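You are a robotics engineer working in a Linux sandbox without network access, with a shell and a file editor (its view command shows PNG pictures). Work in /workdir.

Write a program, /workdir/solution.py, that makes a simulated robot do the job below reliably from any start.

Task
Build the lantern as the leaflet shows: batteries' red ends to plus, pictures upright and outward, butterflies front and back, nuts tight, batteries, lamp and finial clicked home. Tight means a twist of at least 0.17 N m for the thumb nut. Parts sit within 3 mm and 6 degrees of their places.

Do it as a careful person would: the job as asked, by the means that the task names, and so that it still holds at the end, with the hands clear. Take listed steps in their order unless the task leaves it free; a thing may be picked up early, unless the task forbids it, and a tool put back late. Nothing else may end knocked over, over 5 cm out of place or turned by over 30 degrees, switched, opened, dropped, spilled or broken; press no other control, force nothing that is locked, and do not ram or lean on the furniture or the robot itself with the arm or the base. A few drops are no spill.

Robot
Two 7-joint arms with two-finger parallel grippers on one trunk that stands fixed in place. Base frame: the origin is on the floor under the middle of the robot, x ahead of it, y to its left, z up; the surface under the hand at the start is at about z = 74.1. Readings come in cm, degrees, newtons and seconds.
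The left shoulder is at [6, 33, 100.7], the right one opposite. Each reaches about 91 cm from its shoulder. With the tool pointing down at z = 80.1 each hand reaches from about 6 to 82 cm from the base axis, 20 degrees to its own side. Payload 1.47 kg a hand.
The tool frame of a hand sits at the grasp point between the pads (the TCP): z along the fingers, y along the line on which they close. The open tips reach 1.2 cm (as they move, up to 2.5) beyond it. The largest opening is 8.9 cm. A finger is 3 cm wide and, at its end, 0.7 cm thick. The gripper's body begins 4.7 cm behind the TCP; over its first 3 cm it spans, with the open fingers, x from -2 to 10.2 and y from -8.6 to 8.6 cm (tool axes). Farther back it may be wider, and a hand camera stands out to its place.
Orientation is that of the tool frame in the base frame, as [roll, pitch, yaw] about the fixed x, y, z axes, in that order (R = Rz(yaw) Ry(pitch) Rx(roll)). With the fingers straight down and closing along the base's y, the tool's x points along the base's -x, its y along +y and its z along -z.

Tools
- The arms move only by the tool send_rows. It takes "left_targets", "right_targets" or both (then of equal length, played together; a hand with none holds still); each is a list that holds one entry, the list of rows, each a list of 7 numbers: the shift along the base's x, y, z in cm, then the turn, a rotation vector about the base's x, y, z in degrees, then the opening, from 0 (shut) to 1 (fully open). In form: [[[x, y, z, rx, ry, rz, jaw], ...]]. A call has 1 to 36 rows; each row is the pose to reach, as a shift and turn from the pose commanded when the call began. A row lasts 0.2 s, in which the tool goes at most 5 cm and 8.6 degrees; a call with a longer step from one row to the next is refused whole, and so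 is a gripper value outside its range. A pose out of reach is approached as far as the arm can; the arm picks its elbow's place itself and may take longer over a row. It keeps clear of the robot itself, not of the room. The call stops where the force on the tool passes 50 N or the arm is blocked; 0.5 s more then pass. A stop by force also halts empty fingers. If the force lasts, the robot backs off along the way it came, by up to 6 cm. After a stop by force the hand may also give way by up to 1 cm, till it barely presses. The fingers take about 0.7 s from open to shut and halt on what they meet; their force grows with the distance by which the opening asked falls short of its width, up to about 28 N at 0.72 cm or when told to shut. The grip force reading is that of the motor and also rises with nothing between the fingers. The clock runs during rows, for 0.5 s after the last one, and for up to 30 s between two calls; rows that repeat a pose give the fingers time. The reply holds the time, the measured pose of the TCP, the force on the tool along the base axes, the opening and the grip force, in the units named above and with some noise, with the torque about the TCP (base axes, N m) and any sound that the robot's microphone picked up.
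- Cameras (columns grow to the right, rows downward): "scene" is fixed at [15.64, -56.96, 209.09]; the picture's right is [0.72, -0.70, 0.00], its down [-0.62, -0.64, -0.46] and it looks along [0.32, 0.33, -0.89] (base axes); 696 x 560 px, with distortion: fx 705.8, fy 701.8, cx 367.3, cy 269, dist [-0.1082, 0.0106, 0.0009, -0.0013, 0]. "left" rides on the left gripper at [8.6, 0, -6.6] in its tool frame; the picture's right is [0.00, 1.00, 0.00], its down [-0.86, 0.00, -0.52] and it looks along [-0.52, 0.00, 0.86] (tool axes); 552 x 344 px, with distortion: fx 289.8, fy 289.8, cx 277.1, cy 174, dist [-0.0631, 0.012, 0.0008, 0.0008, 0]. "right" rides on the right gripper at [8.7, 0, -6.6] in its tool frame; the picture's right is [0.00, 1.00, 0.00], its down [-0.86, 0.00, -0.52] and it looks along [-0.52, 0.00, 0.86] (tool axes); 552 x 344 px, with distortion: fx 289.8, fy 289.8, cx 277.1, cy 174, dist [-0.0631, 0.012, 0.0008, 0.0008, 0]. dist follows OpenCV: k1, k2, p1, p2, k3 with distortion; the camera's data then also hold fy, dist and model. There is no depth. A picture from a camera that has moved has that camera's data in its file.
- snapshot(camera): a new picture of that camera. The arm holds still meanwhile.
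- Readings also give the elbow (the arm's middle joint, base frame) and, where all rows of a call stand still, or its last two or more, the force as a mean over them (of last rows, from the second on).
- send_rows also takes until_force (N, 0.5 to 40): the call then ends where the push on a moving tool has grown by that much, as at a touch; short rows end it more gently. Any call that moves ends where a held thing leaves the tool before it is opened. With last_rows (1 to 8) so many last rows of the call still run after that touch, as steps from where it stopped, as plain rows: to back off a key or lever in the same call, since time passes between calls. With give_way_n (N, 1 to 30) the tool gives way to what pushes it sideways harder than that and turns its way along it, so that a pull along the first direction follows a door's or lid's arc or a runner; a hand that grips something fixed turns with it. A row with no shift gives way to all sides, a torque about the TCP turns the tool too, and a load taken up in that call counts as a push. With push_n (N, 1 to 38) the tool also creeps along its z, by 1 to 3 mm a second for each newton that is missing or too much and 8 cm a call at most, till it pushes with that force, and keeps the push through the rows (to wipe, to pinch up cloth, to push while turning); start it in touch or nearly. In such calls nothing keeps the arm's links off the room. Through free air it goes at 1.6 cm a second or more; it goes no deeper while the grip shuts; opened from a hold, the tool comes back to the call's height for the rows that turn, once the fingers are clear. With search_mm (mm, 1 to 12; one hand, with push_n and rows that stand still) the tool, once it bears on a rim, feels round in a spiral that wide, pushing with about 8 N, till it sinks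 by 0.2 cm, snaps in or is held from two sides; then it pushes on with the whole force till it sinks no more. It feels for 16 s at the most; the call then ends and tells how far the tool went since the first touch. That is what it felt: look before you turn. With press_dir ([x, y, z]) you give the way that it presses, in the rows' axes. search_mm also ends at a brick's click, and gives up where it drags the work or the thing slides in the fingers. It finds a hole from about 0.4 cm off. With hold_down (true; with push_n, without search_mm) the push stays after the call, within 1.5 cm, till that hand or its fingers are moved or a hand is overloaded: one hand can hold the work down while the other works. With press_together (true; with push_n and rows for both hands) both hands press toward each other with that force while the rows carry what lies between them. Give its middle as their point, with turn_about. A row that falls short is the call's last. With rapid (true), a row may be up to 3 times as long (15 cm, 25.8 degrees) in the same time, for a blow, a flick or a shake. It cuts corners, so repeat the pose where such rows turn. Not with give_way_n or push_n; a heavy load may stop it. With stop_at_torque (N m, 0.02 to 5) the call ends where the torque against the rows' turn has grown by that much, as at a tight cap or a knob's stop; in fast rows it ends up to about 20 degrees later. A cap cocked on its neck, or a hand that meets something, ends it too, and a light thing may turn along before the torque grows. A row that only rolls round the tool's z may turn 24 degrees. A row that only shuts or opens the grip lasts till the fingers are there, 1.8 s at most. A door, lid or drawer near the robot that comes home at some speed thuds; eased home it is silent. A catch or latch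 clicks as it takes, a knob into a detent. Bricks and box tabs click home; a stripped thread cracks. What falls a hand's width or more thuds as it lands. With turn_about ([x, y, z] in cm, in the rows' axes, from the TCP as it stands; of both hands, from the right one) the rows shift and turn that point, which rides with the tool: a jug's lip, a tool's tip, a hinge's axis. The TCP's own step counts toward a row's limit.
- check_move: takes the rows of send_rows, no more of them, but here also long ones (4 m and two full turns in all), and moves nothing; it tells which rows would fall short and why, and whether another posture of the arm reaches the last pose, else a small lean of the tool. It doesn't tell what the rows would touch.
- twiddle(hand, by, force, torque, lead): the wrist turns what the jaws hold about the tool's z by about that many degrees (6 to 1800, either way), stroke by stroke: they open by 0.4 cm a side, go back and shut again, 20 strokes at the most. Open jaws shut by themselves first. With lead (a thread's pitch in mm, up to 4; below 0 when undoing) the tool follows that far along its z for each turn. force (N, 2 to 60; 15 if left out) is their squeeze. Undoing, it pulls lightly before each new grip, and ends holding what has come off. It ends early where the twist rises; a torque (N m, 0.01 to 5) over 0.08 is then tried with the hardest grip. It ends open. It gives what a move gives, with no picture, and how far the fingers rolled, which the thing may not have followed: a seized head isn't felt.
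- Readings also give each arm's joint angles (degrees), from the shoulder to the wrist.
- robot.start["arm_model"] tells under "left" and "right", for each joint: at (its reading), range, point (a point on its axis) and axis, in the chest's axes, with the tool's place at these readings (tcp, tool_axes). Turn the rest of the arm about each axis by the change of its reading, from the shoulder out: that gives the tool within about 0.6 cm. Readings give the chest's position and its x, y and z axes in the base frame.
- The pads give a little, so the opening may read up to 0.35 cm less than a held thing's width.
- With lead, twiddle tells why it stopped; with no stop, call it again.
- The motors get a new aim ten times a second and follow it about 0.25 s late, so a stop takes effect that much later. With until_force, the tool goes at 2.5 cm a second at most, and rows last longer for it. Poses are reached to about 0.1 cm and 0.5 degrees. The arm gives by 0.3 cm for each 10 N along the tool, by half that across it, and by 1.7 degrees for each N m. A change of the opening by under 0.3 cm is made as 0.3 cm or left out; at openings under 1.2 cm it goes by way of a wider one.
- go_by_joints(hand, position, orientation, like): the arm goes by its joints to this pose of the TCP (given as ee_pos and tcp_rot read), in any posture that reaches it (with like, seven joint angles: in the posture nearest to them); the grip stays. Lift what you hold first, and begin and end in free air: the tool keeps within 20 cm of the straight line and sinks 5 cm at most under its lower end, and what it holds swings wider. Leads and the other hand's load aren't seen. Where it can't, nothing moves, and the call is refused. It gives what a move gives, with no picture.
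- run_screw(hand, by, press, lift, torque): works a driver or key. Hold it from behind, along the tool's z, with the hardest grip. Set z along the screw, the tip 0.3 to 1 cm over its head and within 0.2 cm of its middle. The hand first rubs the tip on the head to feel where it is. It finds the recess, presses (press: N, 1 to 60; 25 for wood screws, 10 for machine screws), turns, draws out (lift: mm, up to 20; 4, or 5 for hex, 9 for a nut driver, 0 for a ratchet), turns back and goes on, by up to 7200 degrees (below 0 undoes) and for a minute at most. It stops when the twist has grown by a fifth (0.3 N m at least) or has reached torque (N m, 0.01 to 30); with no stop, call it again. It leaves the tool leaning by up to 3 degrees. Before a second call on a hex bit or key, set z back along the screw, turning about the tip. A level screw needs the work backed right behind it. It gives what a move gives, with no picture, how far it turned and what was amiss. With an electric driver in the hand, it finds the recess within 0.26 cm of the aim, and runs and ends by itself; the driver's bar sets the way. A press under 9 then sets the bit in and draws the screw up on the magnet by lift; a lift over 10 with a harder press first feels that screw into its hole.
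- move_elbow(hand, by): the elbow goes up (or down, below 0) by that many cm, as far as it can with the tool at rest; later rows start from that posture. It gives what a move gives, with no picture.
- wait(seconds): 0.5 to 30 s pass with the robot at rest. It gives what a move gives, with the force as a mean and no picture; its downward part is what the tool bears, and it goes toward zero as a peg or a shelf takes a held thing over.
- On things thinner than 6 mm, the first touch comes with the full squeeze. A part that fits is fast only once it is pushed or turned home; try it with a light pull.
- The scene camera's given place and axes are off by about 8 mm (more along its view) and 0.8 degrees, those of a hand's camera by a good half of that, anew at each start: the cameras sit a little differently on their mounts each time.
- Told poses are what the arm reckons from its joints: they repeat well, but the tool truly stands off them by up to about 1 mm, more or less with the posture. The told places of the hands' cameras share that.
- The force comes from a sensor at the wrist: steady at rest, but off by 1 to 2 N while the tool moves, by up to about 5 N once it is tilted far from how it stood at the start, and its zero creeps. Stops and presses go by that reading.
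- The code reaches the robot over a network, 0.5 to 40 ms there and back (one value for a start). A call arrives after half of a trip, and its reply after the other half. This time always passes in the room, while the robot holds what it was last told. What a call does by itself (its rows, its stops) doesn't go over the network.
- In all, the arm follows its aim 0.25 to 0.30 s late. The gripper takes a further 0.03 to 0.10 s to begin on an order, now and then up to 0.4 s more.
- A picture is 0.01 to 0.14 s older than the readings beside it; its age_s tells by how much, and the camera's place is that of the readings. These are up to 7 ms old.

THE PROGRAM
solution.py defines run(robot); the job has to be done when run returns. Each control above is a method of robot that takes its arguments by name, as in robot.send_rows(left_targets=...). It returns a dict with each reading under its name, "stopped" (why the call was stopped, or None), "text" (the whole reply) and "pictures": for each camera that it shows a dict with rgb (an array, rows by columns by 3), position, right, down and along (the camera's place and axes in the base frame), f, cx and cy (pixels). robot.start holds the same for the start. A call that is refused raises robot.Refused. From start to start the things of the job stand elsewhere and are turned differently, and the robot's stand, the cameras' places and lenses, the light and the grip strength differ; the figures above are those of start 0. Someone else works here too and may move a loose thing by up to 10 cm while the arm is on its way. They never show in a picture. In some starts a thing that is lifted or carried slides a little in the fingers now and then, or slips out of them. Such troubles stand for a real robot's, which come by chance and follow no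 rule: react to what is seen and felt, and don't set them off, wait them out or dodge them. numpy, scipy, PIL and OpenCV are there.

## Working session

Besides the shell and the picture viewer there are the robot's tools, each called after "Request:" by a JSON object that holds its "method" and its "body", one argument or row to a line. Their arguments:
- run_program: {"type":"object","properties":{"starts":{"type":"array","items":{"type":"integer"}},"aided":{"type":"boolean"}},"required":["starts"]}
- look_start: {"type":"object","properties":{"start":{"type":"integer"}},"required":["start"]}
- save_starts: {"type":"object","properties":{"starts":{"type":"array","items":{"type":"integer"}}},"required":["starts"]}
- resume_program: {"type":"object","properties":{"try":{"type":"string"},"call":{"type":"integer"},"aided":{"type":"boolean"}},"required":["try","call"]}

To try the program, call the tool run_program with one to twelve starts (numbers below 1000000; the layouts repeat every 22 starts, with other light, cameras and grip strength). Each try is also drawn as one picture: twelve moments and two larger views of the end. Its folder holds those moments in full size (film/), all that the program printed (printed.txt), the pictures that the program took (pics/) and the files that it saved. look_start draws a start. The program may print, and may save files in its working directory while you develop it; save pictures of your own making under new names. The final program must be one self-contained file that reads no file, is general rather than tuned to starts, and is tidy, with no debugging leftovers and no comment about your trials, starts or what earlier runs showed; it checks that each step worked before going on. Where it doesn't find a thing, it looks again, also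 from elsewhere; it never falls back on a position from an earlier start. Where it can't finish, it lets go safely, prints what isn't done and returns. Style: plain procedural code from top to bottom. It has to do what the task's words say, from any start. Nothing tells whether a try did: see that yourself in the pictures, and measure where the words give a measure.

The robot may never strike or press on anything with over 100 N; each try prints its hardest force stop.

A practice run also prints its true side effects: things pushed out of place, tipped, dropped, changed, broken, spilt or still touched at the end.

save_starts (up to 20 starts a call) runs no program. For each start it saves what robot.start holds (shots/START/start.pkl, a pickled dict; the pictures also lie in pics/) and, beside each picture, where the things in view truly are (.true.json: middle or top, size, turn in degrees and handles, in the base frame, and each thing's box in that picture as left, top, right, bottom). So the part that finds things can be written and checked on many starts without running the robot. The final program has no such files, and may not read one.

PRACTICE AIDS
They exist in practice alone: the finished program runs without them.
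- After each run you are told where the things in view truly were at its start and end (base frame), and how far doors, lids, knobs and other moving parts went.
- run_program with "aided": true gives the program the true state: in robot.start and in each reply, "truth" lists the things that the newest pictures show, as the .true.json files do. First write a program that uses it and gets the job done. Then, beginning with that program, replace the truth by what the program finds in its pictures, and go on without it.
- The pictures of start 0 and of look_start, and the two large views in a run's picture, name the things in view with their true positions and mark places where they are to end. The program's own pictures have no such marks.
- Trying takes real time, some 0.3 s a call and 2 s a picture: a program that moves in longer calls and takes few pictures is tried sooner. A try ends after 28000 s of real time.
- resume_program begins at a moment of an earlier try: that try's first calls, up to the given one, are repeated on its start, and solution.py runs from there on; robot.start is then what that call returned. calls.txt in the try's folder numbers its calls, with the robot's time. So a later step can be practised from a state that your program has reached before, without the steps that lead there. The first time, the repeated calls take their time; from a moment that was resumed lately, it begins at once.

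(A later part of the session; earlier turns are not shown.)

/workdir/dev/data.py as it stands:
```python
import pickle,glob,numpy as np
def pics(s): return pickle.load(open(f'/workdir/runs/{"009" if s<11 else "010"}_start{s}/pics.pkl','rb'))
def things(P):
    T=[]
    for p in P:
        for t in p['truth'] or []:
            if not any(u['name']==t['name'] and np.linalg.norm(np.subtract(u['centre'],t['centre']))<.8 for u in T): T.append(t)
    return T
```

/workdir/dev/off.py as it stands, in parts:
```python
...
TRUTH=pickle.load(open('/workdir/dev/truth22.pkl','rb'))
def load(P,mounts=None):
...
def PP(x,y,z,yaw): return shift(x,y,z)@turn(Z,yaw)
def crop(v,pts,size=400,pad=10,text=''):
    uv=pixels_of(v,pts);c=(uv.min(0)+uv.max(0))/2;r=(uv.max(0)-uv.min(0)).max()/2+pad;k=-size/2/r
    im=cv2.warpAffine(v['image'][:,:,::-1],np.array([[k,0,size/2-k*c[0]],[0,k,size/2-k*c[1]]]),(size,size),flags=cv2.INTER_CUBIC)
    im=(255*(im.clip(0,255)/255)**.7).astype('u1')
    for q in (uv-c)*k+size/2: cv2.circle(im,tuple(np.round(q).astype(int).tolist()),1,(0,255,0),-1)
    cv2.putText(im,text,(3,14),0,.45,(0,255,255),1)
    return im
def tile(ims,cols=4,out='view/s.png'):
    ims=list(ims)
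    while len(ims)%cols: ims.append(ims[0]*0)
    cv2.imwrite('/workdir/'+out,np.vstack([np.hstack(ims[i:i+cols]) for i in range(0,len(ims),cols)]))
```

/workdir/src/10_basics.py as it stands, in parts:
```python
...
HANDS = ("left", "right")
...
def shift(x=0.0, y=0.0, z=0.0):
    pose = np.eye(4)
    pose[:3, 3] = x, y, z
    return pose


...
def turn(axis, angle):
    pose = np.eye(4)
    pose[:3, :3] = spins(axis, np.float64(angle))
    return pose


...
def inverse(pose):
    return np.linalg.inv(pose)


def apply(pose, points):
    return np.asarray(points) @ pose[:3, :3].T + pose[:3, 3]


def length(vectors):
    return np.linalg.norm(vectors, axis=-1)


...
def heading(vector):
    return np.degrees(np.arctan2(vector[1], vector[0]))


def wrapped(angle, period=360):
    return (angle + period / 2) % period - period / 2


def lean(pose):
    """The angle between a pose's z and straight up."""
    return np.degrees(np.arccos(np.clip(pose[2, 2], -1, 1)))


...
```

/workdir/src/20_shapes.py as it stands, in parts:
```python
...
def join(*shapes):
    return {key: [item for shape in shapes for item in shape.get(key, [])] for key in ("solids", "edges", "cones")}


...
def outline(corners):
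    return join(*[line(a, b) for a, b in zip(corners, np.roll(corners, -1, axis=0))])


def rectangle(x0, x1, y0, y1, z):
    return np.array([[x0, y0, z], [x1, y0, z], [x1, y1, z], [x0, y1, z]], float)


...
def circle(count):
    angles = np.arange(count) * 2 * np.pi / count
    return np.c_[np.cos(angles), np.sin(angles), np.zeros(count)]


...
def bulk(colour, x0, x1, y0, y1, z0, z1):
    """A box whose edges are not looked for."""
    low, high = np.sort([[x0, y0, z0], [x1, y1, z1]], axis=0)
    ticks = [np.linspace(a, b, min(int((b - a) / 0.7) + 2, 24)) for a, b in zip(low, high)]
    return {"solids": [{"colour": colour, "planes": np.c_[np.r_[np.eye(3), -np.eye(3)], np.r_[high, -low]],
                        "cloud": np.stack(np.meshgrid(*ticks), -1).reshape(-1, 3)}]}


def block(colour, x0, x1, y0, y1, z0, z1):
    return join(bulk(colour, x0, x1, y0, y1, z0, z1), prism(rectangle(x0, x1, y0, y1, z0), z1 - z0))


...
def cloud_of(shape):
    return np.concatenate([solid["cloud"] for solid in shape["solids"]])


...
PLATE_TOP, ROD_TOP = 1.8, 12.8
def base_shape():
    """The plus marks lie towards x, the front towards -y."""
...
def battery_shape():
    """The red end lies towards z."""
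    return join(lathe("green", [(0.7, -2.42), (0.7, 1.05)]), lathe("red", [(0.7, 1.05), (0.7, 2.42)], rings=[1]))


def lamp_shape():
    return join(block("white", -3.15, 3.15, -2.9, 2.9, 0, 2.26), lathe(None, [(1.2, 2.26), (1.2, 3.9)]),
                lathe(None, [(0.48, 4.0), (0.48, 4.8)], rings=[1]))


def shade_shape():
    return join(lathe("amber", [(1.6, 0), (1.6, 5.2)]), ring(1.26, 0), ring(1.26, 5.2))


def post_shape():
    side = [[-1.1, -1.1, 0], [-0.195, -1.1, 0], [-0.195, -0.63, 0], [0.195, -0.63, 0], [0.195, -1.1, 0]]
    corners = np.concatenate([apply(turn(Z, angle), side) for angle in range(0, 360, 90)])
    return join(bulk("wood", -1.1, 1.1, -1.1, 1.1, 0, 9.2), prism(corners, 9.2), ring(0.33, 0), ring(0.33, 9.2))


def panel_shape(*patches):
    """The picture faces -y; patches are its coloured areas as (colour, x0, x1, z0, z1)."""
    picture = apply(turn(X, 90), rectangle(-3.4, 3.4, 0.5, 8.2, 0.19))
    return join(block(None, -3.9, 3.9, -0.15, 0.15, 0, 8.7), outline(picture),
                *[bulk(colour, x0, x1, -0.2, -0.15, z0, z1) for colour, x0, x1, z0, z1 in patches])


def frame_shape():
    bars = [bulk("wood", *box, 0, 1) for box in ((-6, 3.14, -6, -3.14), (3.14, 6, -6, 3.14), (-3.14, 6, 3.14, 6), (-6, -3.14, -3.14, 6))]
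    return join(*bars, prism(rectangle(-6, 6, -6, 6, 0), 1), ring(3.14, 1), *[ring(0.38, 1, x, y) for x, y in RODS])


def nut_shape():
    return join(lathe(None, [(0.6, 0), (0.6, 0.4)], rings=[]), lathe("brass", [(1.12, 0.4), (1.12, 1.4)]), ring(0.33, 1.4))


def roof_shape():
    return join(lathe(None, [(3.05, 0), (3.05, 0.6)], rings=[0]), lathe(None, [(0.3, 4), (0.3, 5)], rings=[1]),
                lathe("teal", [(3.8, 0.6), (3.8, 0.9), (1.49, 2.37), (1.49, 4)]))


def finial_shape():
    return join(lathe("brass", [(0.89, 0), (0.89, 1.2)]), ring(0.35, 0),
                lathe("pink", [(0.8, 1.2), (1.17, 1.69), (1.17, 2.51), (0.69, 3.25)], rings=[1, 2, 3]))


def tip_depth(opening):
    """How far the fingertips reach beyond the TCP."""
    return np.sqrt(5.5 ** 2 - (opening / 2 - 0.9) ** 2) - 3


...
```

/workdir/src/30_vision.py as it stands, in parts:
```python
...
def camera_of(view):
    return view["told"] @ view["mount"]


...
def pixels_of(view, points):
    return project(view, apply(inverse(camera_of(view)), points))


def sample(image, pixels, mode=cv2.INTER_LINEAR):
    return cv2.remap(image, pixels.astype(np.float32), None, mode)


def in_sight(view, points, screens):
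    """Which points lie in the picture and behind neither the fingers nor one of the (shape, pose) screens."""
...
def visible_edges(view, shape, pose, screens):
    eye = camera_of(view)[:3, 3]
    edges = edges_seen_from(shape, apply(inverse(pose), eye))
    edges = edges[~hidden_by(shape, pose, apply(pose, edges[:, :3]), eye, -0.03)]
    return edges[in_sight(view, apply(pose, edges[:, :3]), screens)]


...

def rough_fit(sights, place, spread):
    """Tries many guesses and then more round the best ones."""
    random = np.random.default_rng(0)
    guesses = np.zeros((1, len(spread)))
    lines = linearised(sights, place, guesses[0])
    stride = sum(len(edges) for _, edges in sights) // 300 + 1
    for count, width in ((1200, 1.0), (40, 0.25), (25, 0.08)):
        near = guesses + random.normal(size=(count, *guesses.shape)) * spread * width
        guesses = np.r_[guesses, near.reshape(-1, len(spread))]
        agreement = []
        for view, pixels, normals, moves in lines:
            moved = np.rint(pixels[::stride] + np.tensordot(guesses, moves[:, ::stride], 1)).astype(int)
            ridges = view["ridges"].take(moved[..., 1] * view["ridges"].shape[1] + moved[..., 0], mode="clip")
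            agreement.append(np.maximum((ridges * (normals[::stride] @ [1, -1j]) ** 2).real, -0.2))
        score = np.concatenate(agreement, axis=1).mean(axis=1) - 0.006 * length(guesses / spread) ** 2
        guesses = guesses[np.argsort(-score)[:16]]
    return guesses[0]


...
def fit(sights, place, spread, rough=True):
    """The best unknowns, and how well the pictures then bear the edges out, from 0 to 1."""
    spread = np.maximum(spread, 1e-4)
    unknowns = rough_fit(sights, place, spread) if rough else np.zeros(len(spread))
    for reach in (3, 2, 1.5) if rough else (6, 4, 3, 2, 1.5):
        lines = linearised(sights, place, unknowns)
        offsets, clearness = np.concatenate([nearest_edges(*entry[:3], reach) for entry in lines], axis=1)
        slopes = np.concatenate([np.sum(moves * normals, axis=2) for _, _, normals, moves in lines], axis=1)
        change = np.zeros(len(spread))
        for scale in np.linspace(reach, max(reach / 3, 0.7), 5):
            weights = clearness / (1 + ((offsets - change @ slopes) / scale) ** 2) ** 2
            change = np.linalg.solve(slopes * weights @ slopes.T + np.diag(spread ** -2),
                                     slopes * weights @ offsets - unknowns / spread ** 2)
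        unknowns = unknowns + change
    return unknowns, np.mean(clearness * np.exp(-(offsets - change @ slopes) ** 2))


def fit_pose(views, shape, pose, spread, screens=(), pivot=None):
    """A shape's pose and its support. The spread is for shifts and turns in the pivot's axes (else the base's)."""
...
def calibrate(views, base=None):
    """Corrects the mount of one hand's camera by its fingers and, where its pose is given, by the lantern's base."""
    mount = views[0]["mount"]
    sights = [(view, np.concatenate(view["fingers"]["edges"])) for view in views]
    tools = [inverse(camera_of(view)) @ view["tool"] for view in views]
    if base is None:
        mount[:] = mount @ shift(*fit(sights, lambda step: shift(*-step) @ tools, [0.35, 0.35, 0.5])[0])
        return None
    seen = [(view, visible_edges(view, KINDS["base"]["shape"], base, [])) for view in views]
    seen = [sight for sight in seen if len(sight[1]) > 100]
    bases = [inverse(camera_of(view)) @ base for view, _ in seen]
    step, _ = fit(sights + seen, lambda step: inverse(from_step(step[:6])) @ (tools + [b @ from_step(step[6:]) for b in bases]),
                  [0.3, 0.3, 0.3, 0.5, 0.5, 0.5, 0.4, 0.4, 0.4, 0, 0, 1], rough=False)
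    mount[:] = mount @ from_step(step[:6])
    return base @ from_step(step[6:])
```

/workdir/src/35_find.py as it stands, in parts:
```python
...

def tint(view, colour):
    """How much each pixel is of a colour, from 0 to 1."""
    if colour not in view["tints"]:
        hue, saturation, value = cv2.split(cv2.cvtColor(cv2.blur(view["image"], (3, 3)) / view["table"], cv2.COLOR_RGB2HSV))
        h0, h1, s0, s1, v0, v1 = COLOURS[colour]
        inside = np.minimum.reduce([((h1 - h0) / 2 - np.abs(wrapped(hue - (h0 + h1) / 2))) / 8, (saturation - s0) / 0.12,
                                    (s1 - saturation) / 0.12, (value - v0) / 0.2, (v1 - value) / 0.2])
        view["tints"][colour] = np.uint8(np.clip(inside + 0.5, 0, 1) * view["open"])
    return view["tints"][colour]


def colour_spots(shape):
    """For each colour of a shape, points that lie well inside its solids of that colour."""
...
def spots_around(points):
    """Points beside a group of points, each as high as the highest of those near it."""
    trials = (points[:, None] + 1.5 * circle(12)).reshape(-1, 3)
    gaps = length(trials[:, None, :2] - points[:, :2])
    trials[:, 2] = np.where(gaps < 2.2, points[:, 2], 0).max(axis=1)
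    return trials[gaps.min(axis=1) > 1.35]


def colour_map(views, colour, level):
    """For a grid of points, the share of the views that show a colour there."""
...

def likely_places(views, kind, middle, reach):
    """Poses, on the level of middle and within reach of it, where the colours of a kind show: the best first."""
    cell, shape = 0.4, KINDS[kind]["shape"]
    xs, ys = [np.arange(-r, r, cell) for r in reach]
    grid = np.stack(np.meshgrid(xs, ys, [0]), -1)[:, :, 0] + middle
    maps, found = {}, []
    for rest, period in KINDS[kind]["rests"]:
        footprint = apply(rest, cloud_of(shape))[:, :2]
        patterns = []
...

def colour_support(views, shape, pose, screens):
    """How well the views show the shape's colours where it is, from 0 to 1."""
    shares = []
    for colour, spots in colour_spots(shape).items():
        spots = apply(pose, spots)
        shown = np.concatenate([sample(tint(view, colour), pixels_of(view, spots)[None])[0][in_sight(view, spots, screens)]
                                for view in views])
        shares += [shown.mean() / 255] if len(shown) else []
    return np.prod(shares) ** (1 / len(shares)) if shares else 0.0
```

View /workdir/view/s.png

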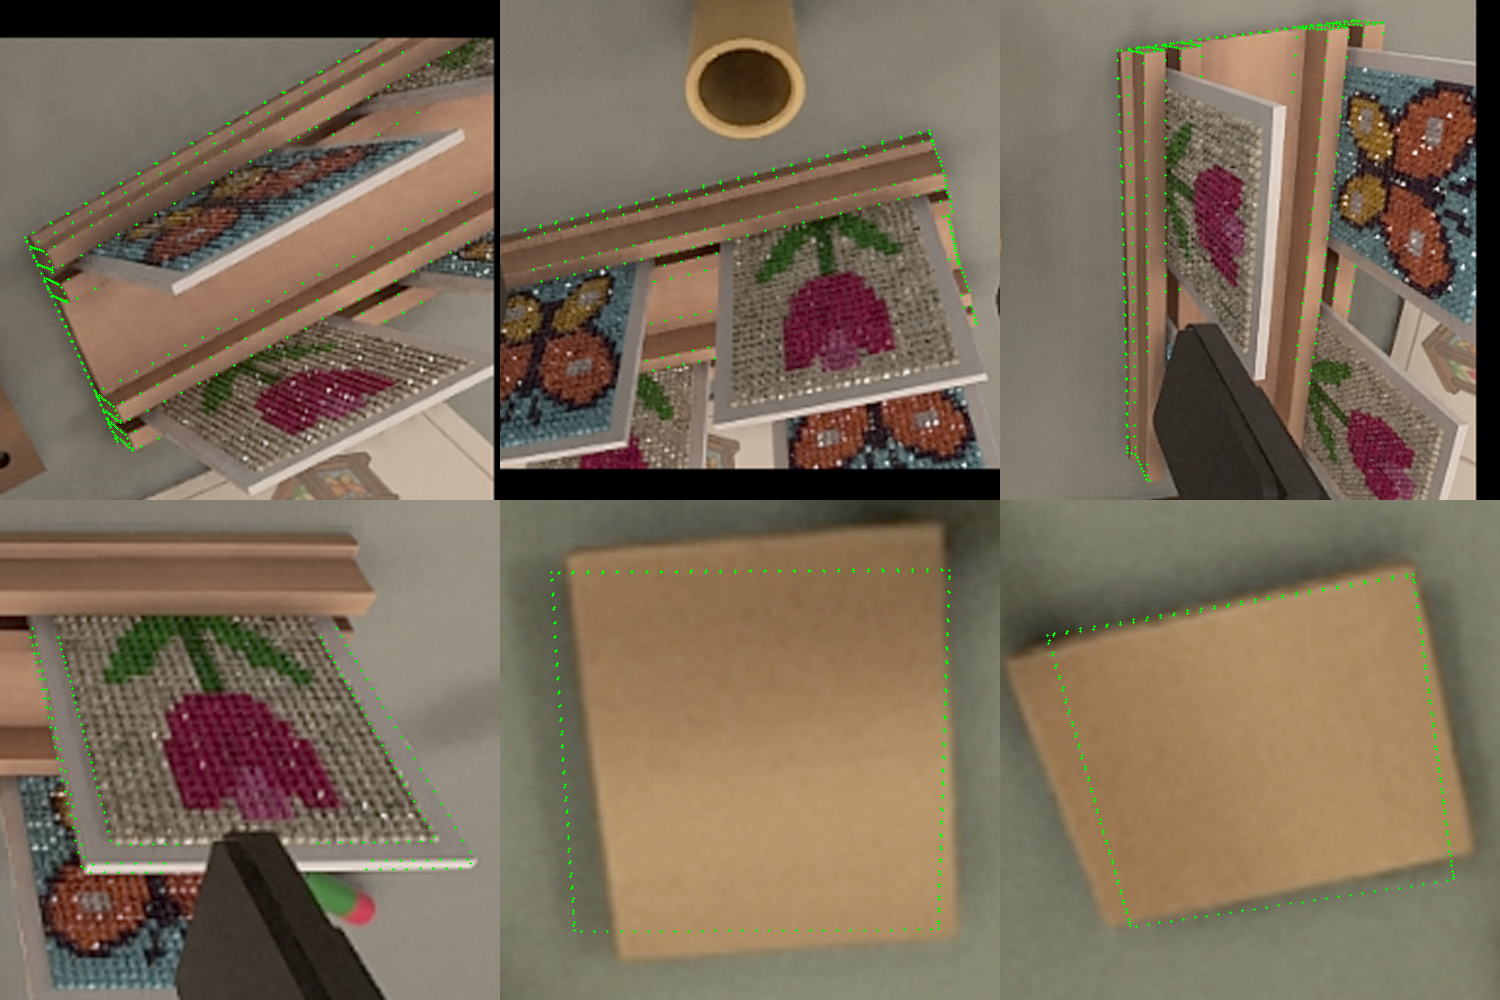

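```bash
cd /workdir && python - <<'E'
s=open('src/20_shapes.py').read()
s=s.replace("rectangle(-3.4, 3.4, 0.5, 8.2, 0.19)","rectangle(-3.33, 3.33, 0.4, 8.3, 0.19)")
s=s.replace('''def tip_depth''','''def rack_shape():
    rails = [block("wood", -10, 10, row + side * 0.28, row + side * 1.04, 0.6, 2) for row in (-3.3, 3.3) for side in (-1, 1)]
    return join(block("wood", -10, 10, -4.7, 4.7, 0, 0.6), *rails)


def leaflet_shape():
    margins = [bulk("paper", x0, x1, 0, 0.1, 0, z1) for x0, x1, z1 in ((-21, 21, 1.5), (-21, -19.5, 9), (19.5, 21, 9))]
    return join(*margins, bulk(None, -21, 21, 0.1, 0.2, 0, 29.7), outline(apply(turn(X, 90), rectangle(-21, 21, 0, 29.7, 0))))


def tip_depth''')
open('src/20_shapes.py','w').write(s)
s=open('src/30_vision.py').read()
a=s.index("        agreement = []");b=s.index("        guesses = guesses[np.argsort")
s=s[:a]+'''        scores = [agreement(view, pixels[::stride] + np.tensordot(guesses, moves[:, ::stride], 1), normals[::stride])
                  for view, pixels, normals, moves in lines]
        score = np.concatenate(scores, axis=1).mean(axis=1) - 0.004 * length(guesses / spread) ** 2
'''+s[b:]
s=s.replace('''def rough_fit''','''def agreement(view, pixels, normals):
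    """How clearly the picture has an edge with the given normal at each pixel, from about 0 to 1."""
    columns, rows = np.moveaxis(np.rint(pixels).astype(int), -1, 0)
    ridges = view["ridges"].take(rows * view["ridges"].shape[1] + columns, mode="clip")
    return np.clip((ridges * (normals @ [1, -1j]) ** 2).real, -0.4, 0.8) / 0.8


def rough_fit''')
s=s.replace('''    return unknowns, np.mean(clearness * np.exp(-(offsets - change @ slopes) ** 2))''','''    shown = np.concatenate([agreement(*entry[:3]) for entry in lines])
    return unknowns, np.mean(np.minimum(shown, shown * np.exp(-0.7 * (offsets - change @ slopes) ** 2)))''')
open('src/30_vision.py','w').write(s)
s=open('src/35_find.py').read()
s=s[:s.index('def colour_support')]+'''def colour_support(views, shape, pose, screens):
    """How well the views show the shape's colours where it is, from 0 to 1."""
    shares = []
    for colour, spots in colour_spots(shape).items():
        spots = apply(pose, spots)
        covers = screens + [({"solids": [solid for solid in shape["solids"] if solid["colour"] != colour]}, pose)]
        shown = np.concatenate([sample(tint(view, colour), pixels_of(view, spots)[None])[0][in_sight(view, spots, covers)]
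                                for view in views])
        shares += [shown.mean() / 255] if len(shown) > 3 else []
    return np.prod(shares) ** (1 / len(shares)) if shares else 0.0


def screens_of(things):
    return [(KINDS[thing["kind"]]["shape"], thing["pose"]) for thing in things]


def points_of(thing):
    return apply(thing["pose"], cloud_of(KINDS[thing["kind"]]["shape"]))


def overlaps(thing, others):
    """Whether a thing would share its room with one of the others."""
    shape = KINDS[thing["kind"]]["shape"]
    spots = apply(thing["pose"], np.concatenate(list(colour_spots(shape).values())))
    for other_shape, pose in screens_of(others):
        local = apply(inverse(pose), spots)
        inside = [np.all(local @ solid["planes"][:, :3].T < solid["planes"][:, 3] + 0.15, axis=1) for solid in other_shape["solids"]]
        same = other_shape is shape and length(pose[:3, 3] - thing["pose"][:3, 3]) < 1.2 + 0.3 * np.ptp(cloud_of(shape)[:, 0])
        if same or np.any(inside, axis=0).mean() > 0.2:
            return True
    return False


def find(views, kind, middles, reach, others, count):
    """Up to count things of a kind that rest on the level of one of the middles, within reach of it."""
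    shape, screens, found = KINDS[kind]["shape"], screens_of(others), []
    places = sorted([place for middle in middles for place in likely_places(views, kind, middle, reach)], key=lambda place: -place[0])
    places = [place for place in places if not overlaps({"kind": kind, "pose": place[1] @ place[2]}, others)]
    size = np.ptp(cloud_of(shape)[:, 0])
    for (likeness, foot, rest), twist in itertools.product(places[:2 * count + 4], KINDS[kind].get("twists", [0])):
        pose = foot @ turn(Z, twist) @ rest
        wide = [0.35 + 0.04 * size, 0.5, 0.1, 0.5, 0.5, 7]
        for spread in (wide, wide, [0.15, 0.15, 0.1, 1, 1, 2]):
            pose, support = fit_pose(views, shape, pose, spread, screens, foot)
        quality = support * np.sqrt(colour_support(views, shape, pose, screens))
        found.append({"kind": kind, "pose": pose, "seat": None, "quality": quality})
    chosen = []
    for thing in sorted(found, key=lambda thing: -thing["quality"]):
        if thing["quality"] > LEAST_SUPPORT and not overlaps(thing, others + chosen):
            chosen.append(thing)
    return chosen[:count]


def plus_side(views, pose):
    """The base's pose, turned so that its x points to the red plus marks."""
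    def redness(turned):
        marks = apply(turned, np.concatenate([0.15 * circle(4) + [1, y, PLATE_TOP] for y in (-1.4, 1.4)]))
        shown = np.concatenate([sample(view["image"], pixels_of(view, marks)[None])[0][in_sight(view, marks, [])] for view in views])
        return np.mean(np.log((shown[:, 0] + 5) / (shown[:, 1] + 5))) if len(shown) else 0
    return max(pose, pose @ turn(Z, 180), key=redness)
'''
s=s.replace('''

def tint(''','''LEAST_SUPPORT = 0.25


def tint(''')
open('src/35_find.py','w').write(s)
E
cat > src/25_kinds.py <<'E'


def lying(radius, middle):
    return shift(-middle, 0, radius) @ turn(Y, 90)


def pinches(middle, width, depth, headings, slants):
    """Ways to pinch a part round the origin of the pose middle, coming down its z or slanting about the line on
    which the fingers close. The tips go as far as depth past that point."""
    return [(middle @ turn(Z, around) @ turn(Y, 180 + slant), width, depth)
            for around in headings for slant in sorted({sign * slant for slant in slants for sign in (1, -1)})]


UPRIGHT, IN_RACK = np.eye(4), shift(z=0.6)
ROUND, SQUARE = range(0, 360, 15), range(0, 360, 90)
SLANTS = (0, 10, 20, 28, 35, 45)
PANEL_PINCHES = pinches(shift(z=8.1), 7.8, 0.6, (90, 270), SLANTS)

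# For each kind: its shape; how many there are; the ways it may rest, each with the turn after which its colours look
# the same (0 if round); twists that only its edges tell apart; and the ways to pinch it.
KINDS = {
    "base": {"shape": base_shape(), "count": 1, "rests": [(UPRIGHT, 90)], "twists": (0, 90),
             "pinches": pinches(shift(z=2.7), 5.7, 0.7, (90, 270), [0])},
    "frame": {"shape": frame_shape(), "count": 1, "rests": [(UPRIGHT, 90)],
              "pinches": sum((pinches(turn(Z, side) @ shift(0, 4.4, 0.55), 3.2, 0.4, (0, 180), SLANTS) for side in SQUARE), [])},
    "rack": {"shape": rack_shape(), "count": 1, "rests": [(UPRIGHT, 180)]},
    "leaflet": {"shape": leaflet_shape(), "count": 1, "rests": [(turn(X, -30), 360)]},
    "roof": {"shape": roof_shape(), "count": 1, "rests": [(UPRIGHT, 0)],
             "pinches": pinches(shift(z=3.3), 2.98, 0.6, ROUND, SLANTS[:4])},
    "lamp": {"shape": lamp_shape(), "count": 1, "rests": [(UPRIGHT, 90)], "twists": (0, 90),
             "pinches": pinches(shift(z=3.2), 2.4, 0.8, ROUND, [0]) + pinches(shift(z=1.5), 5.8, 0.8, (0, 180), SLANTS[1:])
             + pinches(shift(z=1.5), 6.3, 0.8, (90, 270), SLANTS[1:])},
    "shade": {"shape": shade_shape(), "count": 1, "rests": [(UPRIGHT, 0), (lying(1.6, 2.6), 180)],
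              "pinches": pinches(shift(z=4.2), 3.2, 1.2, ROUND, SLANTS + (90,))},
    "post": {"shape": post_shape(), "count": 4, "rests": [(UPRIGHT, 90), (lying(1.1, 4.6), 180)],
             "pinches": pinches(shift(z=8), 2.2, 1.2, SQUARE, SLANTS) + pinches(shift(z=4.6), 2.2, 1, SQUARE, (70, 90, 110))},
    "butterfly": {"shape": panel_shape(("blue", -3.3, 3.3, 7.4, 8.3), ("orange", -3, 3, 4.2, 6.8)), "count": 2,
                  "rests": [(IN_RACK, 360)], "pinches": PANEL_PINCHES},
    "tulip": {"shape": panel_shape(("crimson", -1.7, 1.7, 4.6, 7.4)), "count": 2,
              "rests": [(IN_RACK, 360)], "pinches": PANEL_PINCHES},
    "battery": {"shape": battery_shape(), "count": 2, "rests": [(lying(0.7, 0), 360)],
                "pinches": pinches(UPRIGHT, 1.4, 0.55, (0, 180), (55, 62, 70, 80, 90, 100, 110, 118, 125))
                + pinches(turn(Y, -90), 5, 0.55, (90, 270), SLANTS)},
    "finial": {"shape": finial_shape(), "count": 1, "rests": [(UPRIGHT, 0), (lying(0.93, 1.7) @ turn(Y, -6), 360)],
               "pinches": pinches(shift(z=2.1), 2.3, 0.9, ROUND, SLANTS + (55, 70, 90, 110))
               + pinches(shift(z=1.65) @ turn(Y, -90), 3.3, 0.9, (90, 270), SLANTS)},
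    "nut": {"shape": nut_shape(), "count": 4, "rests": [(UPRIGHT, 0), (shift(z=1.4) @ turn(Y, 180), 0)],
            "pinches": pinches(shift(z=0.9), 2.24, 0.55, ROUND, SLANTS)},
}
E
cat > dev/t_find.py <<'E'
exec(open('/workdir/dev/off.py').read())
OUT={};LEAST_SUPPORT=0
for s in range(int(sys.argv[1]),22,2):
    t0=time.process_time();V,M=load([p for p in data.pics(s) if p['tag']=='survey']);W={h:[v for v in V if v['hand']==h] for h in HANDS}
    for h in HANDS: calibrate(W[h]);calibrate(W[h])
    b=find(V,'base',[[55,0,74]],(25,45),[],1)[0];T=b['pose']
    T=max([fit_pose(V,KINDS['base']['shape'],fit_pose(V,KINDS['base']['shape'],T@turn(Z,a),[.4,.4,.7,0,0,3])[0],[.2,.2,.2,0,0,1]) for a in(0,90)],key=lambda r:r[1])[0]
    Ts=[calibrate(W[h],calibrate(W[h],T)) for h in HANDS];T,q=fit_pose(V,KINDS['base']['shape'],Ts[0],[.2,.2,.2,0,0,1]);b['pose']=plus_side(V,T);z=T[2,3]
    th=[b];OUT[s,'base']=[b]
    for k in list(KINDS)[1:]:
        n=KINDS[k]['count'];F=find(V,k,[[62,-10,z]],(34,56),th,n+1);th+=F[:n];OUT[s,k]=F
    OUT[s,'t']=time.process_time()-t0;OUT[s,'M']=M
pickle.dump(OUT,open(f'dev/find{sys.argv[1]}.pkl','wb'))
E
cat > dev/t_find2.py <<'E'
exec(open('/workdir/dev/off.py').read())
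O={**pickle.load(open('dev/find0.pkl','rb')),**pickle.load(open('dev/find1.pkl','rb'))}
for k in KINDS:
    n=KINDS[k]['count'];good=[];bad=[0];miss=[]
    for s in range(22):
        K=O[s,k];good+=[r['quality'] for r in K[:n]];bad+=[r['quality'] for r in K[n:]]
        if len(K)<n: miss.append((s,'none'))
        for r in K[:n]:
            cl=points_of(r);m=(cl.min(0)+cl.max(0))/2;c=[(length(m-t['centre']),t['yaw']) for t in TRUTH[s] if k in t['name']]
            if k in('nut','finial'):
                if lean(r['pose'])>20: miss.append((s,round(lean(r['pose']))))
            elif c:
                e,yaw=min(c);dy=abs(wrapped(heading(r['pose'][:3,2 if k=='battery' else 0])-yaw,dict(lamp=180,post=90,frame=90,shade=1,roof=1).get(k,360)))
                if e>.3 or dy>4: miss.append((s,round(float(e),2),round(dy)))
    print(f'{k:9}',np.percentile(good,[0,10,50]),np.percentile(bad,[50,90,100]),miss)
print(np.mean([O[s,'t'] for s in range(22)]))
E
time (python dev/t_find.py 0 & python dev/t_find.py 1; wait); python dev/t_find2.py
```

```text
base      [0.29 0.36 0.4 ] [0. 0. 0.] [(1, 0.36, 0), (8, 0.35, 0), (16, 0.46, 1), (17, 0.31, 1)]
frame     [0.55 0.58 0.75] [0.08 0.12 0.13] [(1, 0.5, 0), (8, 0.38, 0), (10, 0.33, 0), (16, 0.35, 1), (18, 0.34, 0)]
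rack      [0.03 0.05 0.16] [0.04 0.06 0.08] []
leaflet   [0.06 0.12 0.61] [0.07 0.17 0.4 ] [(0, 'none')]
roof      [0.09 0.53 0.58] [0.05 0.16 0.17] [(8, 0.35, 0), (16, 0.7, 0), (17, 13.89, 0)]
lamp      [0.39 0.42 0.53] [0.19 0.32 0.39] [(8, 0.63, 0), (16, 0.47, 1)]
shade     [0.19 0.56 0.65] [0.25 0.31 0.4 ] [(1, 0.32, 0), (8, 0.33, 0), (17, 59.04, 0)]
post      [0.2  0.3  0.56] [0.2  0.23 0.33] [(1, 1.1, 39), (4, 0.85, 36), (4, 13.83, 28), (5, 0.94, 40), (6, 0.72, 40), (8, 0.64, 1), (8, 0.49, 2), (8, 48.97, 10), (10, 0.7, 33), (12, 0.52, 1), (12, 0.56, 0), (12, 0.47, 0), (12, 0.44, 2), (16, 0.42, 1), (16, 53.98, 33), (18, 0.51, 42), (19, 0.73, 37), (19, 0.24, 23), (19, 8.19, 39), (20, 54.81, 18)]
butterfly [0.29 0.3  0.34] [0. 0. 0.] [(0, 'none'), (1, 'none'), (2, 'none'), (3, 'none'), (4, 'none'), (5, 0.69, 0), (6, 'none'), (6, 0.39, 0), (7, 'none'), (8, 'none'), (9, 'none'), (10, 'none'), (11, 'none'), (11, 0.48, 1), (12, 'none'), (13, 0.4, 2), (14, 'none'), (14, 0.31, 0), (15, 'none'), (16, 0.89, 1), (16, 0.61, 0), (17, 'none'), (18, 'none'), (20, 0.44, 0), (20, 0.31, 1), (21, 'none')]
tulip     [0.03 0.03 0.05] [0. 0. 0.] [(0, 'none'), (1, 'none'), (2, 'none'), (3, 'none'), (4, 'none'), (5, 'none'), (6, 'none'), (6, 36.7, 40), (7, 'none'), (8, 'none'), (9, 'none'), (10, 'none'), (11, 'none'), (12, 'none'), (13, 'none'), (14, 'none'), (15, 'none'), (15, 35.55, 30), (16, 'none'), (17, 'none'), (18, 'none'), (19, 'none'), (20, 'none'), (21, 'none')]
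battery   [0.28 0.4  0.51] [0.03 0.05 0.05] [(12, 0.38, 0), (16, 0.35, 0), (16, 0.49, 0), (17, 0.31, 0), (18, 0.33, 0), (18, 0.36, 1), (20, 0.37, 1), (21, 0.31, 1)]
finial    [0.08 0.23 0.49] [0.07 0.11 0.14] [(2, 86), (3, 86), (5, 84), (17, 84)]
nut       [0.2  0.59 0.69] [0.22 0.25 0.28] [(1, 180), (1, 180), (1, 180), (1, 180), (2, 180), (2, 180), (4, 180), (5, 179), (5, 180), (5, 180), (6, 179), (8, 179), (9, 180), (9, 180), (9, 180), (13, 180), (16, 180), (17, 180), (20, 180), (20, 180)]
12.949410876909097
real	2m25.574s
user	4m45.245s
sys	0m0.359s
```

```bash
cd /workdir && cat > dev/t_find3.py <<'E'
exec(open('/workdir/dev/off.py').read())
O={**pickle.load(open('dev/find0.pkl','rb')),**pickle.load(open('dev/find1.pkl','rb'))};C=pickle.load(open('dev/cal22.pkl','rb'))
ims=[];LEAST_SUPPORT=-1
for s in (1,2,5,9,20,3):
    V,M=load([p for p in data.pics(s)],{h:C[s][h][0] for h in HANDS});z=C[s]['left'][1][2,3];W=[v for v in V if v['tag']=='survey']
    if s<3: print([round(p[0],2) for p in likely_places(W,'tulip',[62,-10,z],(34,56))],[r['quality'] for r in find(W,'tulip',[[62,-10,z]],(34,56),[],2)])
    for r in O[s,'nut']+O[s,'rack'][:1]+O[s,'leaflet'][:1]+find(W,'tulip',[[62,-10,z]],(34,56),[],1)+O[s,'base']:
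        sh=KINDS[r['kind']]['shape'];T=r['pose']
        def key(v):
            d=camera_of(v)[:3,3]-T[:3,3];n=len(visible_edges(v,sh,T,[]));return (n>60)*length(d[:2])/length(d)**1.5 if r['kind']=='nut' else n
        v=max(V,key=key)
        ims.append(crop(v,apply(T,visible_edges(v,sh,T,[])[::(9 if r['kind']=='nut' else 1),:3]),200,8,f"{s} {r['quality']:.2f} {lean(T):.0f}"))
tile(ims,8)
E
python dev/t_find3.py
```

```text
[np.float32(0.69), np.float32(0.64)] [np.float64(0.0), np.float64(0.0)]
[np.float32(0.76), np.float32(0.75)] [np.float64(0.0), np.float64(0.0)]
```

View /workdir/view/s.png

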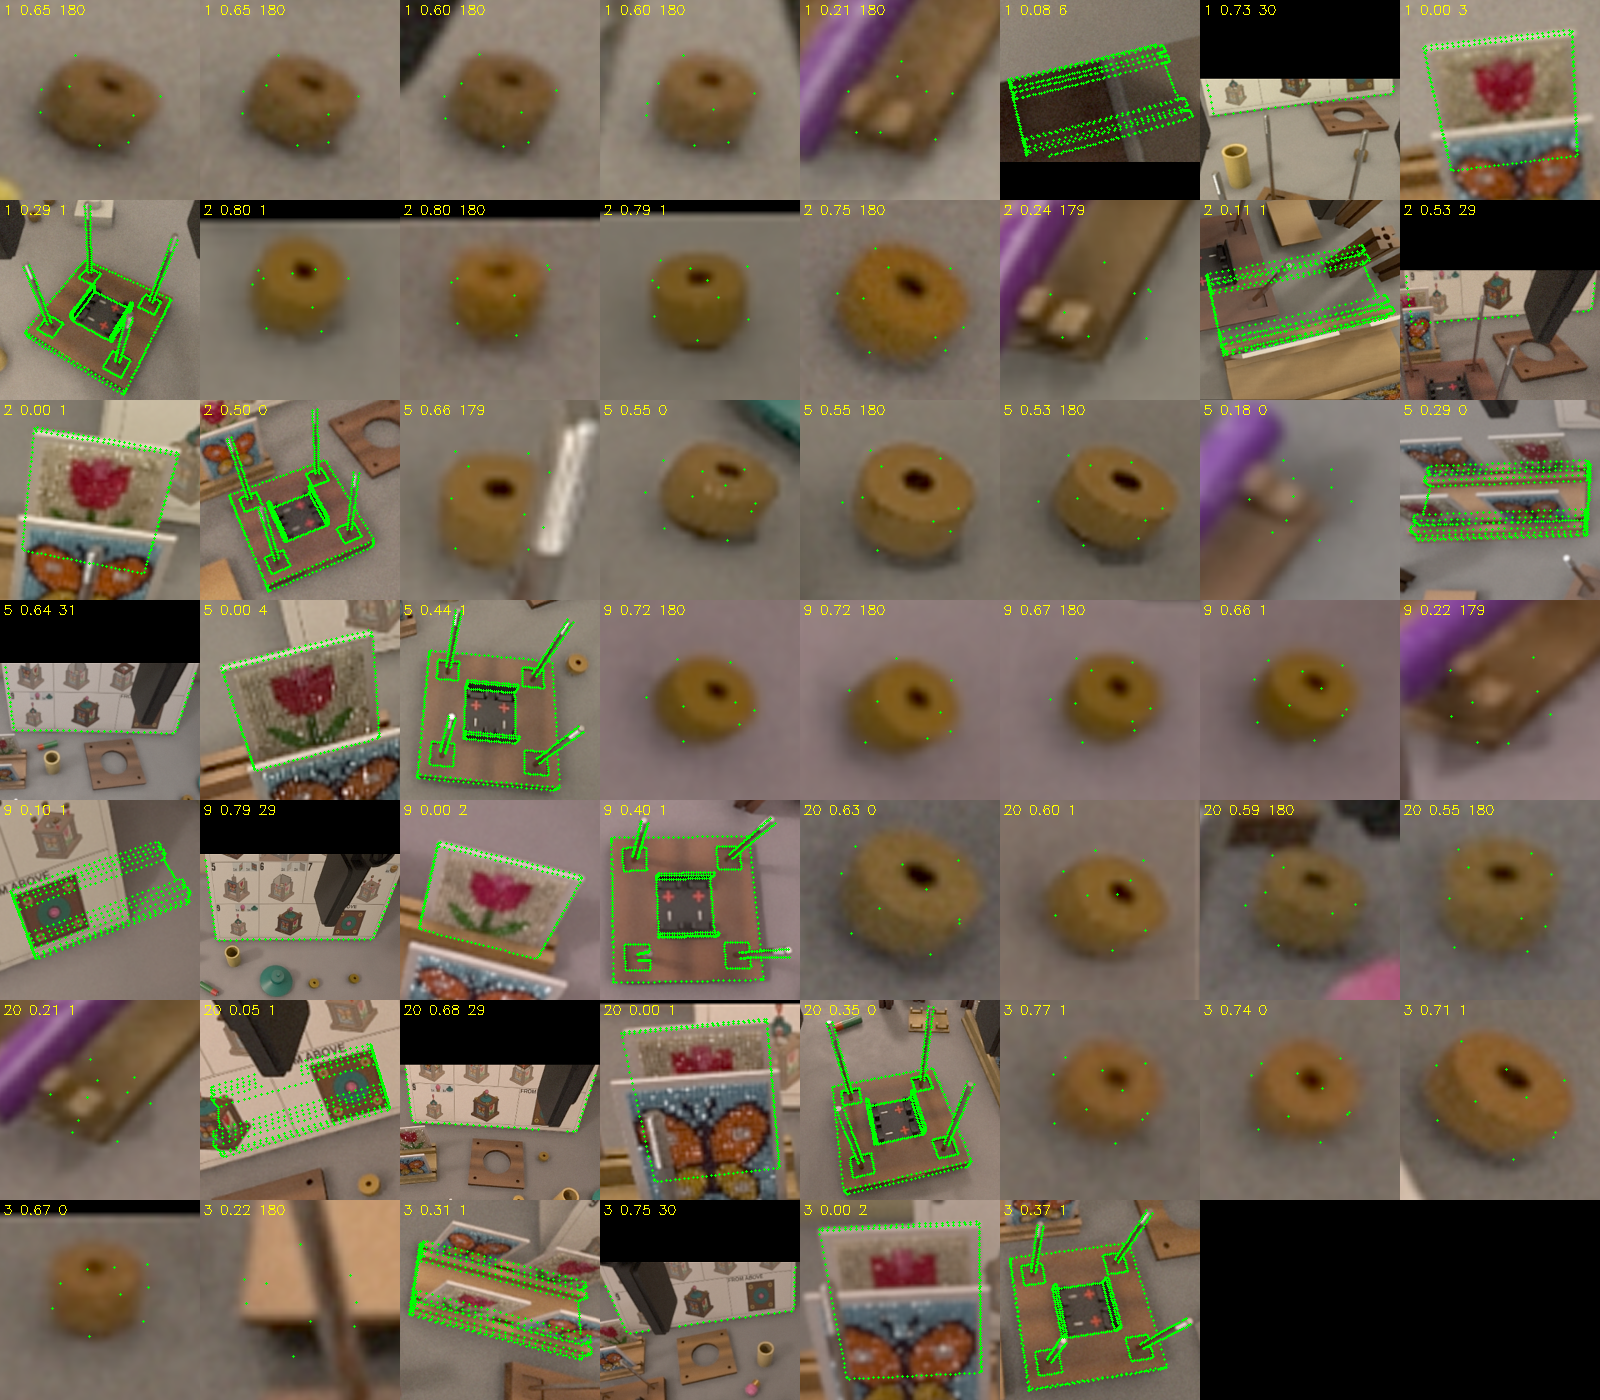

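```bash
cd /workdir && python - <<'E'
s=open('src/25_kinds.py').read()
a=s.index('# For each kind')
s=s[:a]+'''# For each kind: its shape, how many there are, the ways to pinch it, and the ways it may rest. A rest is a pose, the
# turn after which the colours look the same, and the twists that only the edges tell apart.
KINDS = {
    "base": {"shape": base_shape(), "count": 1, "rests": [(UPRIGHT, 90, (0, 90))],
             "pinches": pinches(shift(z=2.7), 5.7, 0.7, (90, 270), [0])},
    "frame": {"shape": frame_shape(), "count": 1, "rests": [(UPRIGHT, 90, [0])],
              "pinches": sum((pinches(turn(Z, side) @ shift(0, 4.4, 0.55), 3.2, 0.4, (0, 180), SLANTS) for side in SQUARE), [])},
    "butterfly": {"shape": panel_shape(("blue", -3.3, 3.3, 7.4, 8.3), ("orange", -3, 3, 4.2, 6.8)), "count": 2,
                  "rests": [(IN_RACK, 180, (0, 180))], "pinches": PANEL_PINCHES},
    "tulip": {"shape": panel_shape(("crimson", -1.7, 1.7, 4.6, 7.4)), "count": 2,
              "rests": [(IN_RACK, 180, (0, 180))], "pinches": PANEL_PINCHES},
    "rack": {"shape": rack_shape(), "count": 1},
    "roof": {"shape": roof_shape(), "count": 1, "rests": [(UPRIGHT, 0, [0])],
             "pinches": pinches(shift(z=3.3), 2.98, 0.6, ROUND, SLANTS[:4])},
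    "lamp": {"shape": lamp_shape(), "count": 1, "rests": [(UPRIGHT, 90, (0, 90))],
             "pinches": pinches(shift(z=3.2), 2.4, 0.8, ROUND, [0]) + pinches(shift(z=1.5), 5.8, 0.8, (0, 180), SLANTS[1:])
             + pinches(shift(z=1.5), 6.3, 0.8, (90, 270), SLANTS[1:])},
    "shade": {"shape": shade_shape(), "count": 1, "rests": [(UPRIGHT, 0, [0]), (lying(1.6, 2.6), 180, [0])],
              "pinches": pinches(shift(z=4.2), 3.2, 1.2, ROUND, SLANTS + (90,))},
    "post": {"shape": post_shape(), "count": 4, "rests": [(UPRIGHT, 0, (0, 30, 60)), (lying(1.1, 4.6), 180, [0])],
             "pinches": pinches(shift(z=8), 2.2, 1.2, SQUARE, SLANTS) + pinches(shift(z=4.6), 2.2, 1, SQUARE, (70, 90, 110))},
    "battery": {"shape": battery_shape(), "count": 2, "rests": [(lying(0.7, 0), 360, [0])],
                "pinches": pinches(UPRIGHT, 1.4, 0.55, (0, 180), (55, 62, 70, 80, 90, 100, 110, 118, 125))
                + pinches(turn(Y, -90), 5, 0.55, (90, 270), SLANTS)},
    "finial": {"shape": finial_shape(), "count": 1, "rests": [(UPRIGHT, 0, [0]), (lying(0.93, 1.7) @ turn(Y, -6), 360, [0])],
               "pinches": pinches(shift(z=2.1), 2.3, 0.9, ROUND, SLANTS + (55, 70, 90, 110))
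               + pinches(shift(z=1.65) @ turn(Y, -90), 3.3, 0.9, (90, 270), SLANTS)},
    "nut": {"shape": nut_shape(), "count": 4, "rests": [(UPRIGHT, 0, [0])],
            "pinches": pinches(shift(z=0.9), 2.24, 0.55, ROUND, SLANTS)},
    "leaflet": {"shape": leaflet_shape(), "count": 1, "rests": [(turn(X, -30), 360, [0])]},
}
'''
open('src/25_kinds.py','w').write(s)
s=open('src/35_find.py').read()
a=s.index('def likely_places');b=s.index('def colour_support')
s=s[:a]+'''def likely_places(views, shape, rest, period, middle, reach):
    """Places on the level of middle and within reach of it where the colours of a resting shape show, the best first."""
    cell, footprint = 0.4, apply(rest, cloud_of(shape))[:, :2]
    xs, ys = [np.arange(-r, r, cell) for r in reach]
    grid = np.stack(np.meshgrid(xs, ys, [0]), -1)[:, :, 0] + middle
    maps, patterns = {}, []
    for colour, spots in colour_spots(shape).items():
        inside = apply(rest, spots)
        outside = spots_around(inside)
        beyond = length(outside[:, None, :2] - footprint).min(axis=1) > 0.6
        outside = outside[beyond] if beyond.sum() > 3 else outside
        patterns.append((colour, inside, outside[::len(outside) // 30 + 1]))
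    best, best_yaw = np.zeros(grid.shape[:2]), np.zeros(grid.shape[:2])
    for yaw in range(0, max(period, 1), 5 if np.ptp(footprint) > 10 else 10):
        scores = []
        for colour, inside, outside in patterns:
            scores.append(0)
            for points, weight in ((inside, 1 / len(inside)), (outside, -1 / len(outside))):
                for x, y, z in np.rint(apply(turn(Z, yaw), points) / [cell, cell, 0.7]).astype(int):
                    if (colour, z) not in maps:
                        maps[colour, z] = np.pad(colour_map(views, colour, grid + 0.7 * z * Z), 64)
                    scores[-1] += weight * maps[colour, z][64 + y:, 64 + x:][:len(ys), :len(xs)]
        score = np.prod(np.maximum(scores, 0), axis=0) ** (1 / len(scores))
        best, best_yaw = np.maximum(best, score), np.where(score > best, yaw, best_yaw)
    peaks = np.argwhere((best >= cv2.dilate(best, np.ones((9, 9)))) & (best > max(0.15, 0.5 * best.max())))
    return [shift(*grid[row, column]) @ turn(Z, best_yaw[row, column]) for row, column in sorted(peaks, key=lambda peak: -best[tuple(peak)])]


'''+s[b:]
a=s.index('def find');b=s.index('def plus_side')
s=s[:a]+'''def examined(views, kind, pose, others, height_spread=0.1):
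    """The thing of a kind that fits the views best near a pose, with how well it does as its "quality"."""
    shape, screens = KINDS[kind]["shape"], screens_of(others)
    wide = [0.35 + 0.04 * np.ptp(cloud_of(shape)[:, 0]), 0.5, height_spread, 0.2, 0.2, 7]
    for spread in (wide, wide, [0.15, 0.15, 0.1, 0.5, 0.5, 2]):
        pivot = shift(*apply(pose, cloud_of(shape).mean(axis=0))) @ turn(Z, heading(pose[:3, 1]) - 90)
        pose, support = fit_pose(views, shape, pose, spread, screens, pivot)
    return {"kind": kind, "pose": pose, "seat": None, "quality": support * np.sqrt(colour_support(views, shape, pose, screens))}


def find(views, kind, middles, reach, others, count, height_spread=0.1):
    """Up to count things of a kind that rest on the level of one of the middles, within reach of it."""
    found, chosen = [], []
    for (rest, period, twists), middle in itertools.product(KINDS[kind]["rests"], middles):
        places = [place for place in likely_places(views, KINDS[kind]["shape"], rest, period, middle, reach)[:40]
                  if not overlaps({"kind": kind, "pose": place @ rest}, others)]
        found += [examined(views, kind, place @ turn(Z, twist) @ rest, others, height_spread)
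                  for place in places[:count + 3] for twist in twists]
    for thing in sorted(found, key=lambda thing: -thing["quality"]):
        if thing["quality"] > LEAST_SUPPORT and not overlaps(thing, others + chosen):
            chosen.append(thing)
    return chosen[:count]


'''+s[b:]
open('src/35_find.py','w').write(s)
E
cat > dev/t_find.py <<'E'
exec(open('/workdir/dev/off.py').read())
OUT={};LEAST_SUPPORT=0
for s in range(int(sys.argv[1]),22,2):
    t0=time.process_time();A,M=load(data.pics(s));V=[v for v in A if v['tag']=='survey'];W={h:[v for v in V if v['hand']==h] for h in HANDS}
    for h in HANDS: calibrate(W[h]);calibrate(W[h])
    b=find(V,'base',[[55,0,74]],(25,45),[],1,.6)[0];T=b['pose'];W={h:[v for v in A if v['hand']==h] for h in HANDS}
    Ts=[calibrate(W[h],calibrate(W[h],T)) for h in HANDS];T,q=fit_pose(A,KINDS['base']['shape'],Ts[0],[.2,.2,.2,0,0,1]);b['pose']=plus_side(A,T);z=T[2,3]
    th=[b];OUT[s,'base']=[b]
    for k in list(KINDS)[1:]:
        n=KINDS[k]['count']
        if k=='rack':
            p=[t['pose'] for t in th[2:]];F=[examined(V,k,shift(*np.mean(p,0)[:2,3],z)@turn(Z,heading(np.mean(p,0)[:,0])),th)]
        else: F=find(V,k,[[62,-10,z]],(34,56),th,n+1)
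        th+=F[:n];OUT[s,k]=F
    OUT[s,'t']=time.process_time()-t0;OUT[s,'M']=M
pickle.dump(OUT,open(f'dev/find{sys.argv[1]}.pkl','wb'))
E
sed -i 's/\[0.3, 0.3, 0.3, 0.5, 0.5, 0.5, 0.4, 0.4, 0.4, 0, 0, 1\]/[0.3, 0.3, 0.3, 0.5, 0.5, 0.5, 0.4, 0.4, 0.4, 0, 0, 1]/; s/    seen = \[(view, visible_edges(view, KINDS\["base"\]\["shape"\], base, \[\])) for view in views\]/    base = shift(*base[:3, 3]) @ turn(Z, heading(base[:3, 0]))\n&/' src/30_vision.py
time (python dev/t_find.py 0 & python dev/t_find.py 1; wait); python dev/t_find2.py
```

```text
base      [0.28 0.35 0.4 ] [0. 0. 0.] []
frame     [0.58 0.66 0.78] [0.05 0.1  0.11] [(1, 0.37, 0)]
butterfly [0.21 0.26 0.33] [0. 0. 0.] [(1, 0.22, 5), (5, 0.33, 2), (5, 0.35, 2), (6, 0.6, 1), (6, 0.39, 2), (11, 0.32, 0), (17, 0.37, 0), (18, 0.55, 0)]
tulip     [0.04 0.27 0.34] [0.01 0.02 0.02] [(1, 0.32, 0), (5, 0.4, 3), (6, 0.4, 0), (6, 1.28, 48), (9, 0.34, 0), (11, 0.32, 0), (17, 'none'), (18, 0.48, 1)]
rack      [0.14 0.25 0.44] [0. 0. 0.] []
roof      [0.51 0.54 0.61] [0.1  0.14 0.15] [(16, 0.58, 0)]
lamp      [0.45 0.46 0.55] [0.13 0.19 0.24] []
shade     [0.57 0.64 0.72] [0.21 0.31 0.35] []
post      [0.21 0.5  0.6 ] [0.22 0.26 0.29] [(4, 13.99, 1), (8, 49.16, 10)]
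battery   [0.37 0.44 0.54] [0. 0. 0.] [(7, 'none'), (12, 0.55, 0), (16, 0.32, 1)]
finial    [0.23 0.36 0.51] [0.05 0.13 0.15] [(2, 84), (3, 85), (5, 84), (16, 84)]
nut       [0.56 0.63 0.72] [0.2  0.24 0.24] []
leaflet   [0.08 0.48 0.79] [0.05 0.17 0.22] []
10.346196458090908
real	1m56.316s
user	3m47.869s
sys	0m0.367s
```

```bash
cd /workdir && cat > dev/t_find3.py <<'E'
exec(open('/workdir/dev/off.py').read())
O={**pickle.load(open('dev/find0.pkl','rb')),**pickle.load(open('dev/find1.pkl','rb'))}
ims=[]
for s,k in [(6,'tulip'),(17,'tulip'),(4,'post'),(8,'post'),(7,'battery'),(18,'butterfly')]:
    V,M=load([p for p in data.pics(s) if p['tag']=='survey'],O[s,'M']);z=O[s,'base'][0]['pose'][2,3]
    t=max([t for t in TRUTH[s] if k in t['name']],key=lambda t:min(length(r['pose'][:2,3]-t['centre'][:2]) for r in O[s,k][:KINDS[k]['count']]))
    rest,per,tw=KINDS[k]['rests'][0];sh=KINDS[k]['shape'];T=PP(*t['centre'][:2],z,t['yaw'])@rest
    L=likely_places(V,sh,rest,per,[62,-10,z],(34,56));d=[length(p[:2,3]-T[:2,3]) for p in L];i=int(np.argmin(d))
    print(s,k,t['centre'],t['yaw'],'rank',i,round(d[i],2),round(heading(L[i][:,0])),examined(V,k,T,[])['quality'].round(2),examined(V,k,L[i]@rest,[])['quality'].round(2))
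    W=sorted(V,key=lambda v:-len(visible_edges(v,sh,T,[])))[:8]
    ims+=[crop(v,apply(T,e[::3,:3]),190,8,str(s)) if len(e)>3 else np.zeros((190,190,3),'u1') for v in W for e in [visible_edges(v,sh,T,[])]]
tile(ims,8)
E
python dev/t_find3.py
```

```text
6 tulip [80.4, -8.7, 78.3] -100.0 rank 1 0.41 120 0.22 0.0
17 tulip [78.7, 1.1, 79.3] -101.0 rank 0 0.58 30 0.3 0.0
4 post [64.9, 14.9, 79.4] -115.0 rank 22 0.32 0 0.57 0.57
8 post [68.9, 22.7, 78.4] -72.0 rank 24 0.51 0 0.54 0.54
7 battery [78.5, 38.1, 73.8] -147.0 rank 1 0.42 -150 0.14 0.17
18 butterfly [72.1, 15.7, 79.0] -82.0 rank 0 0.51 100 0.35 0.0
```

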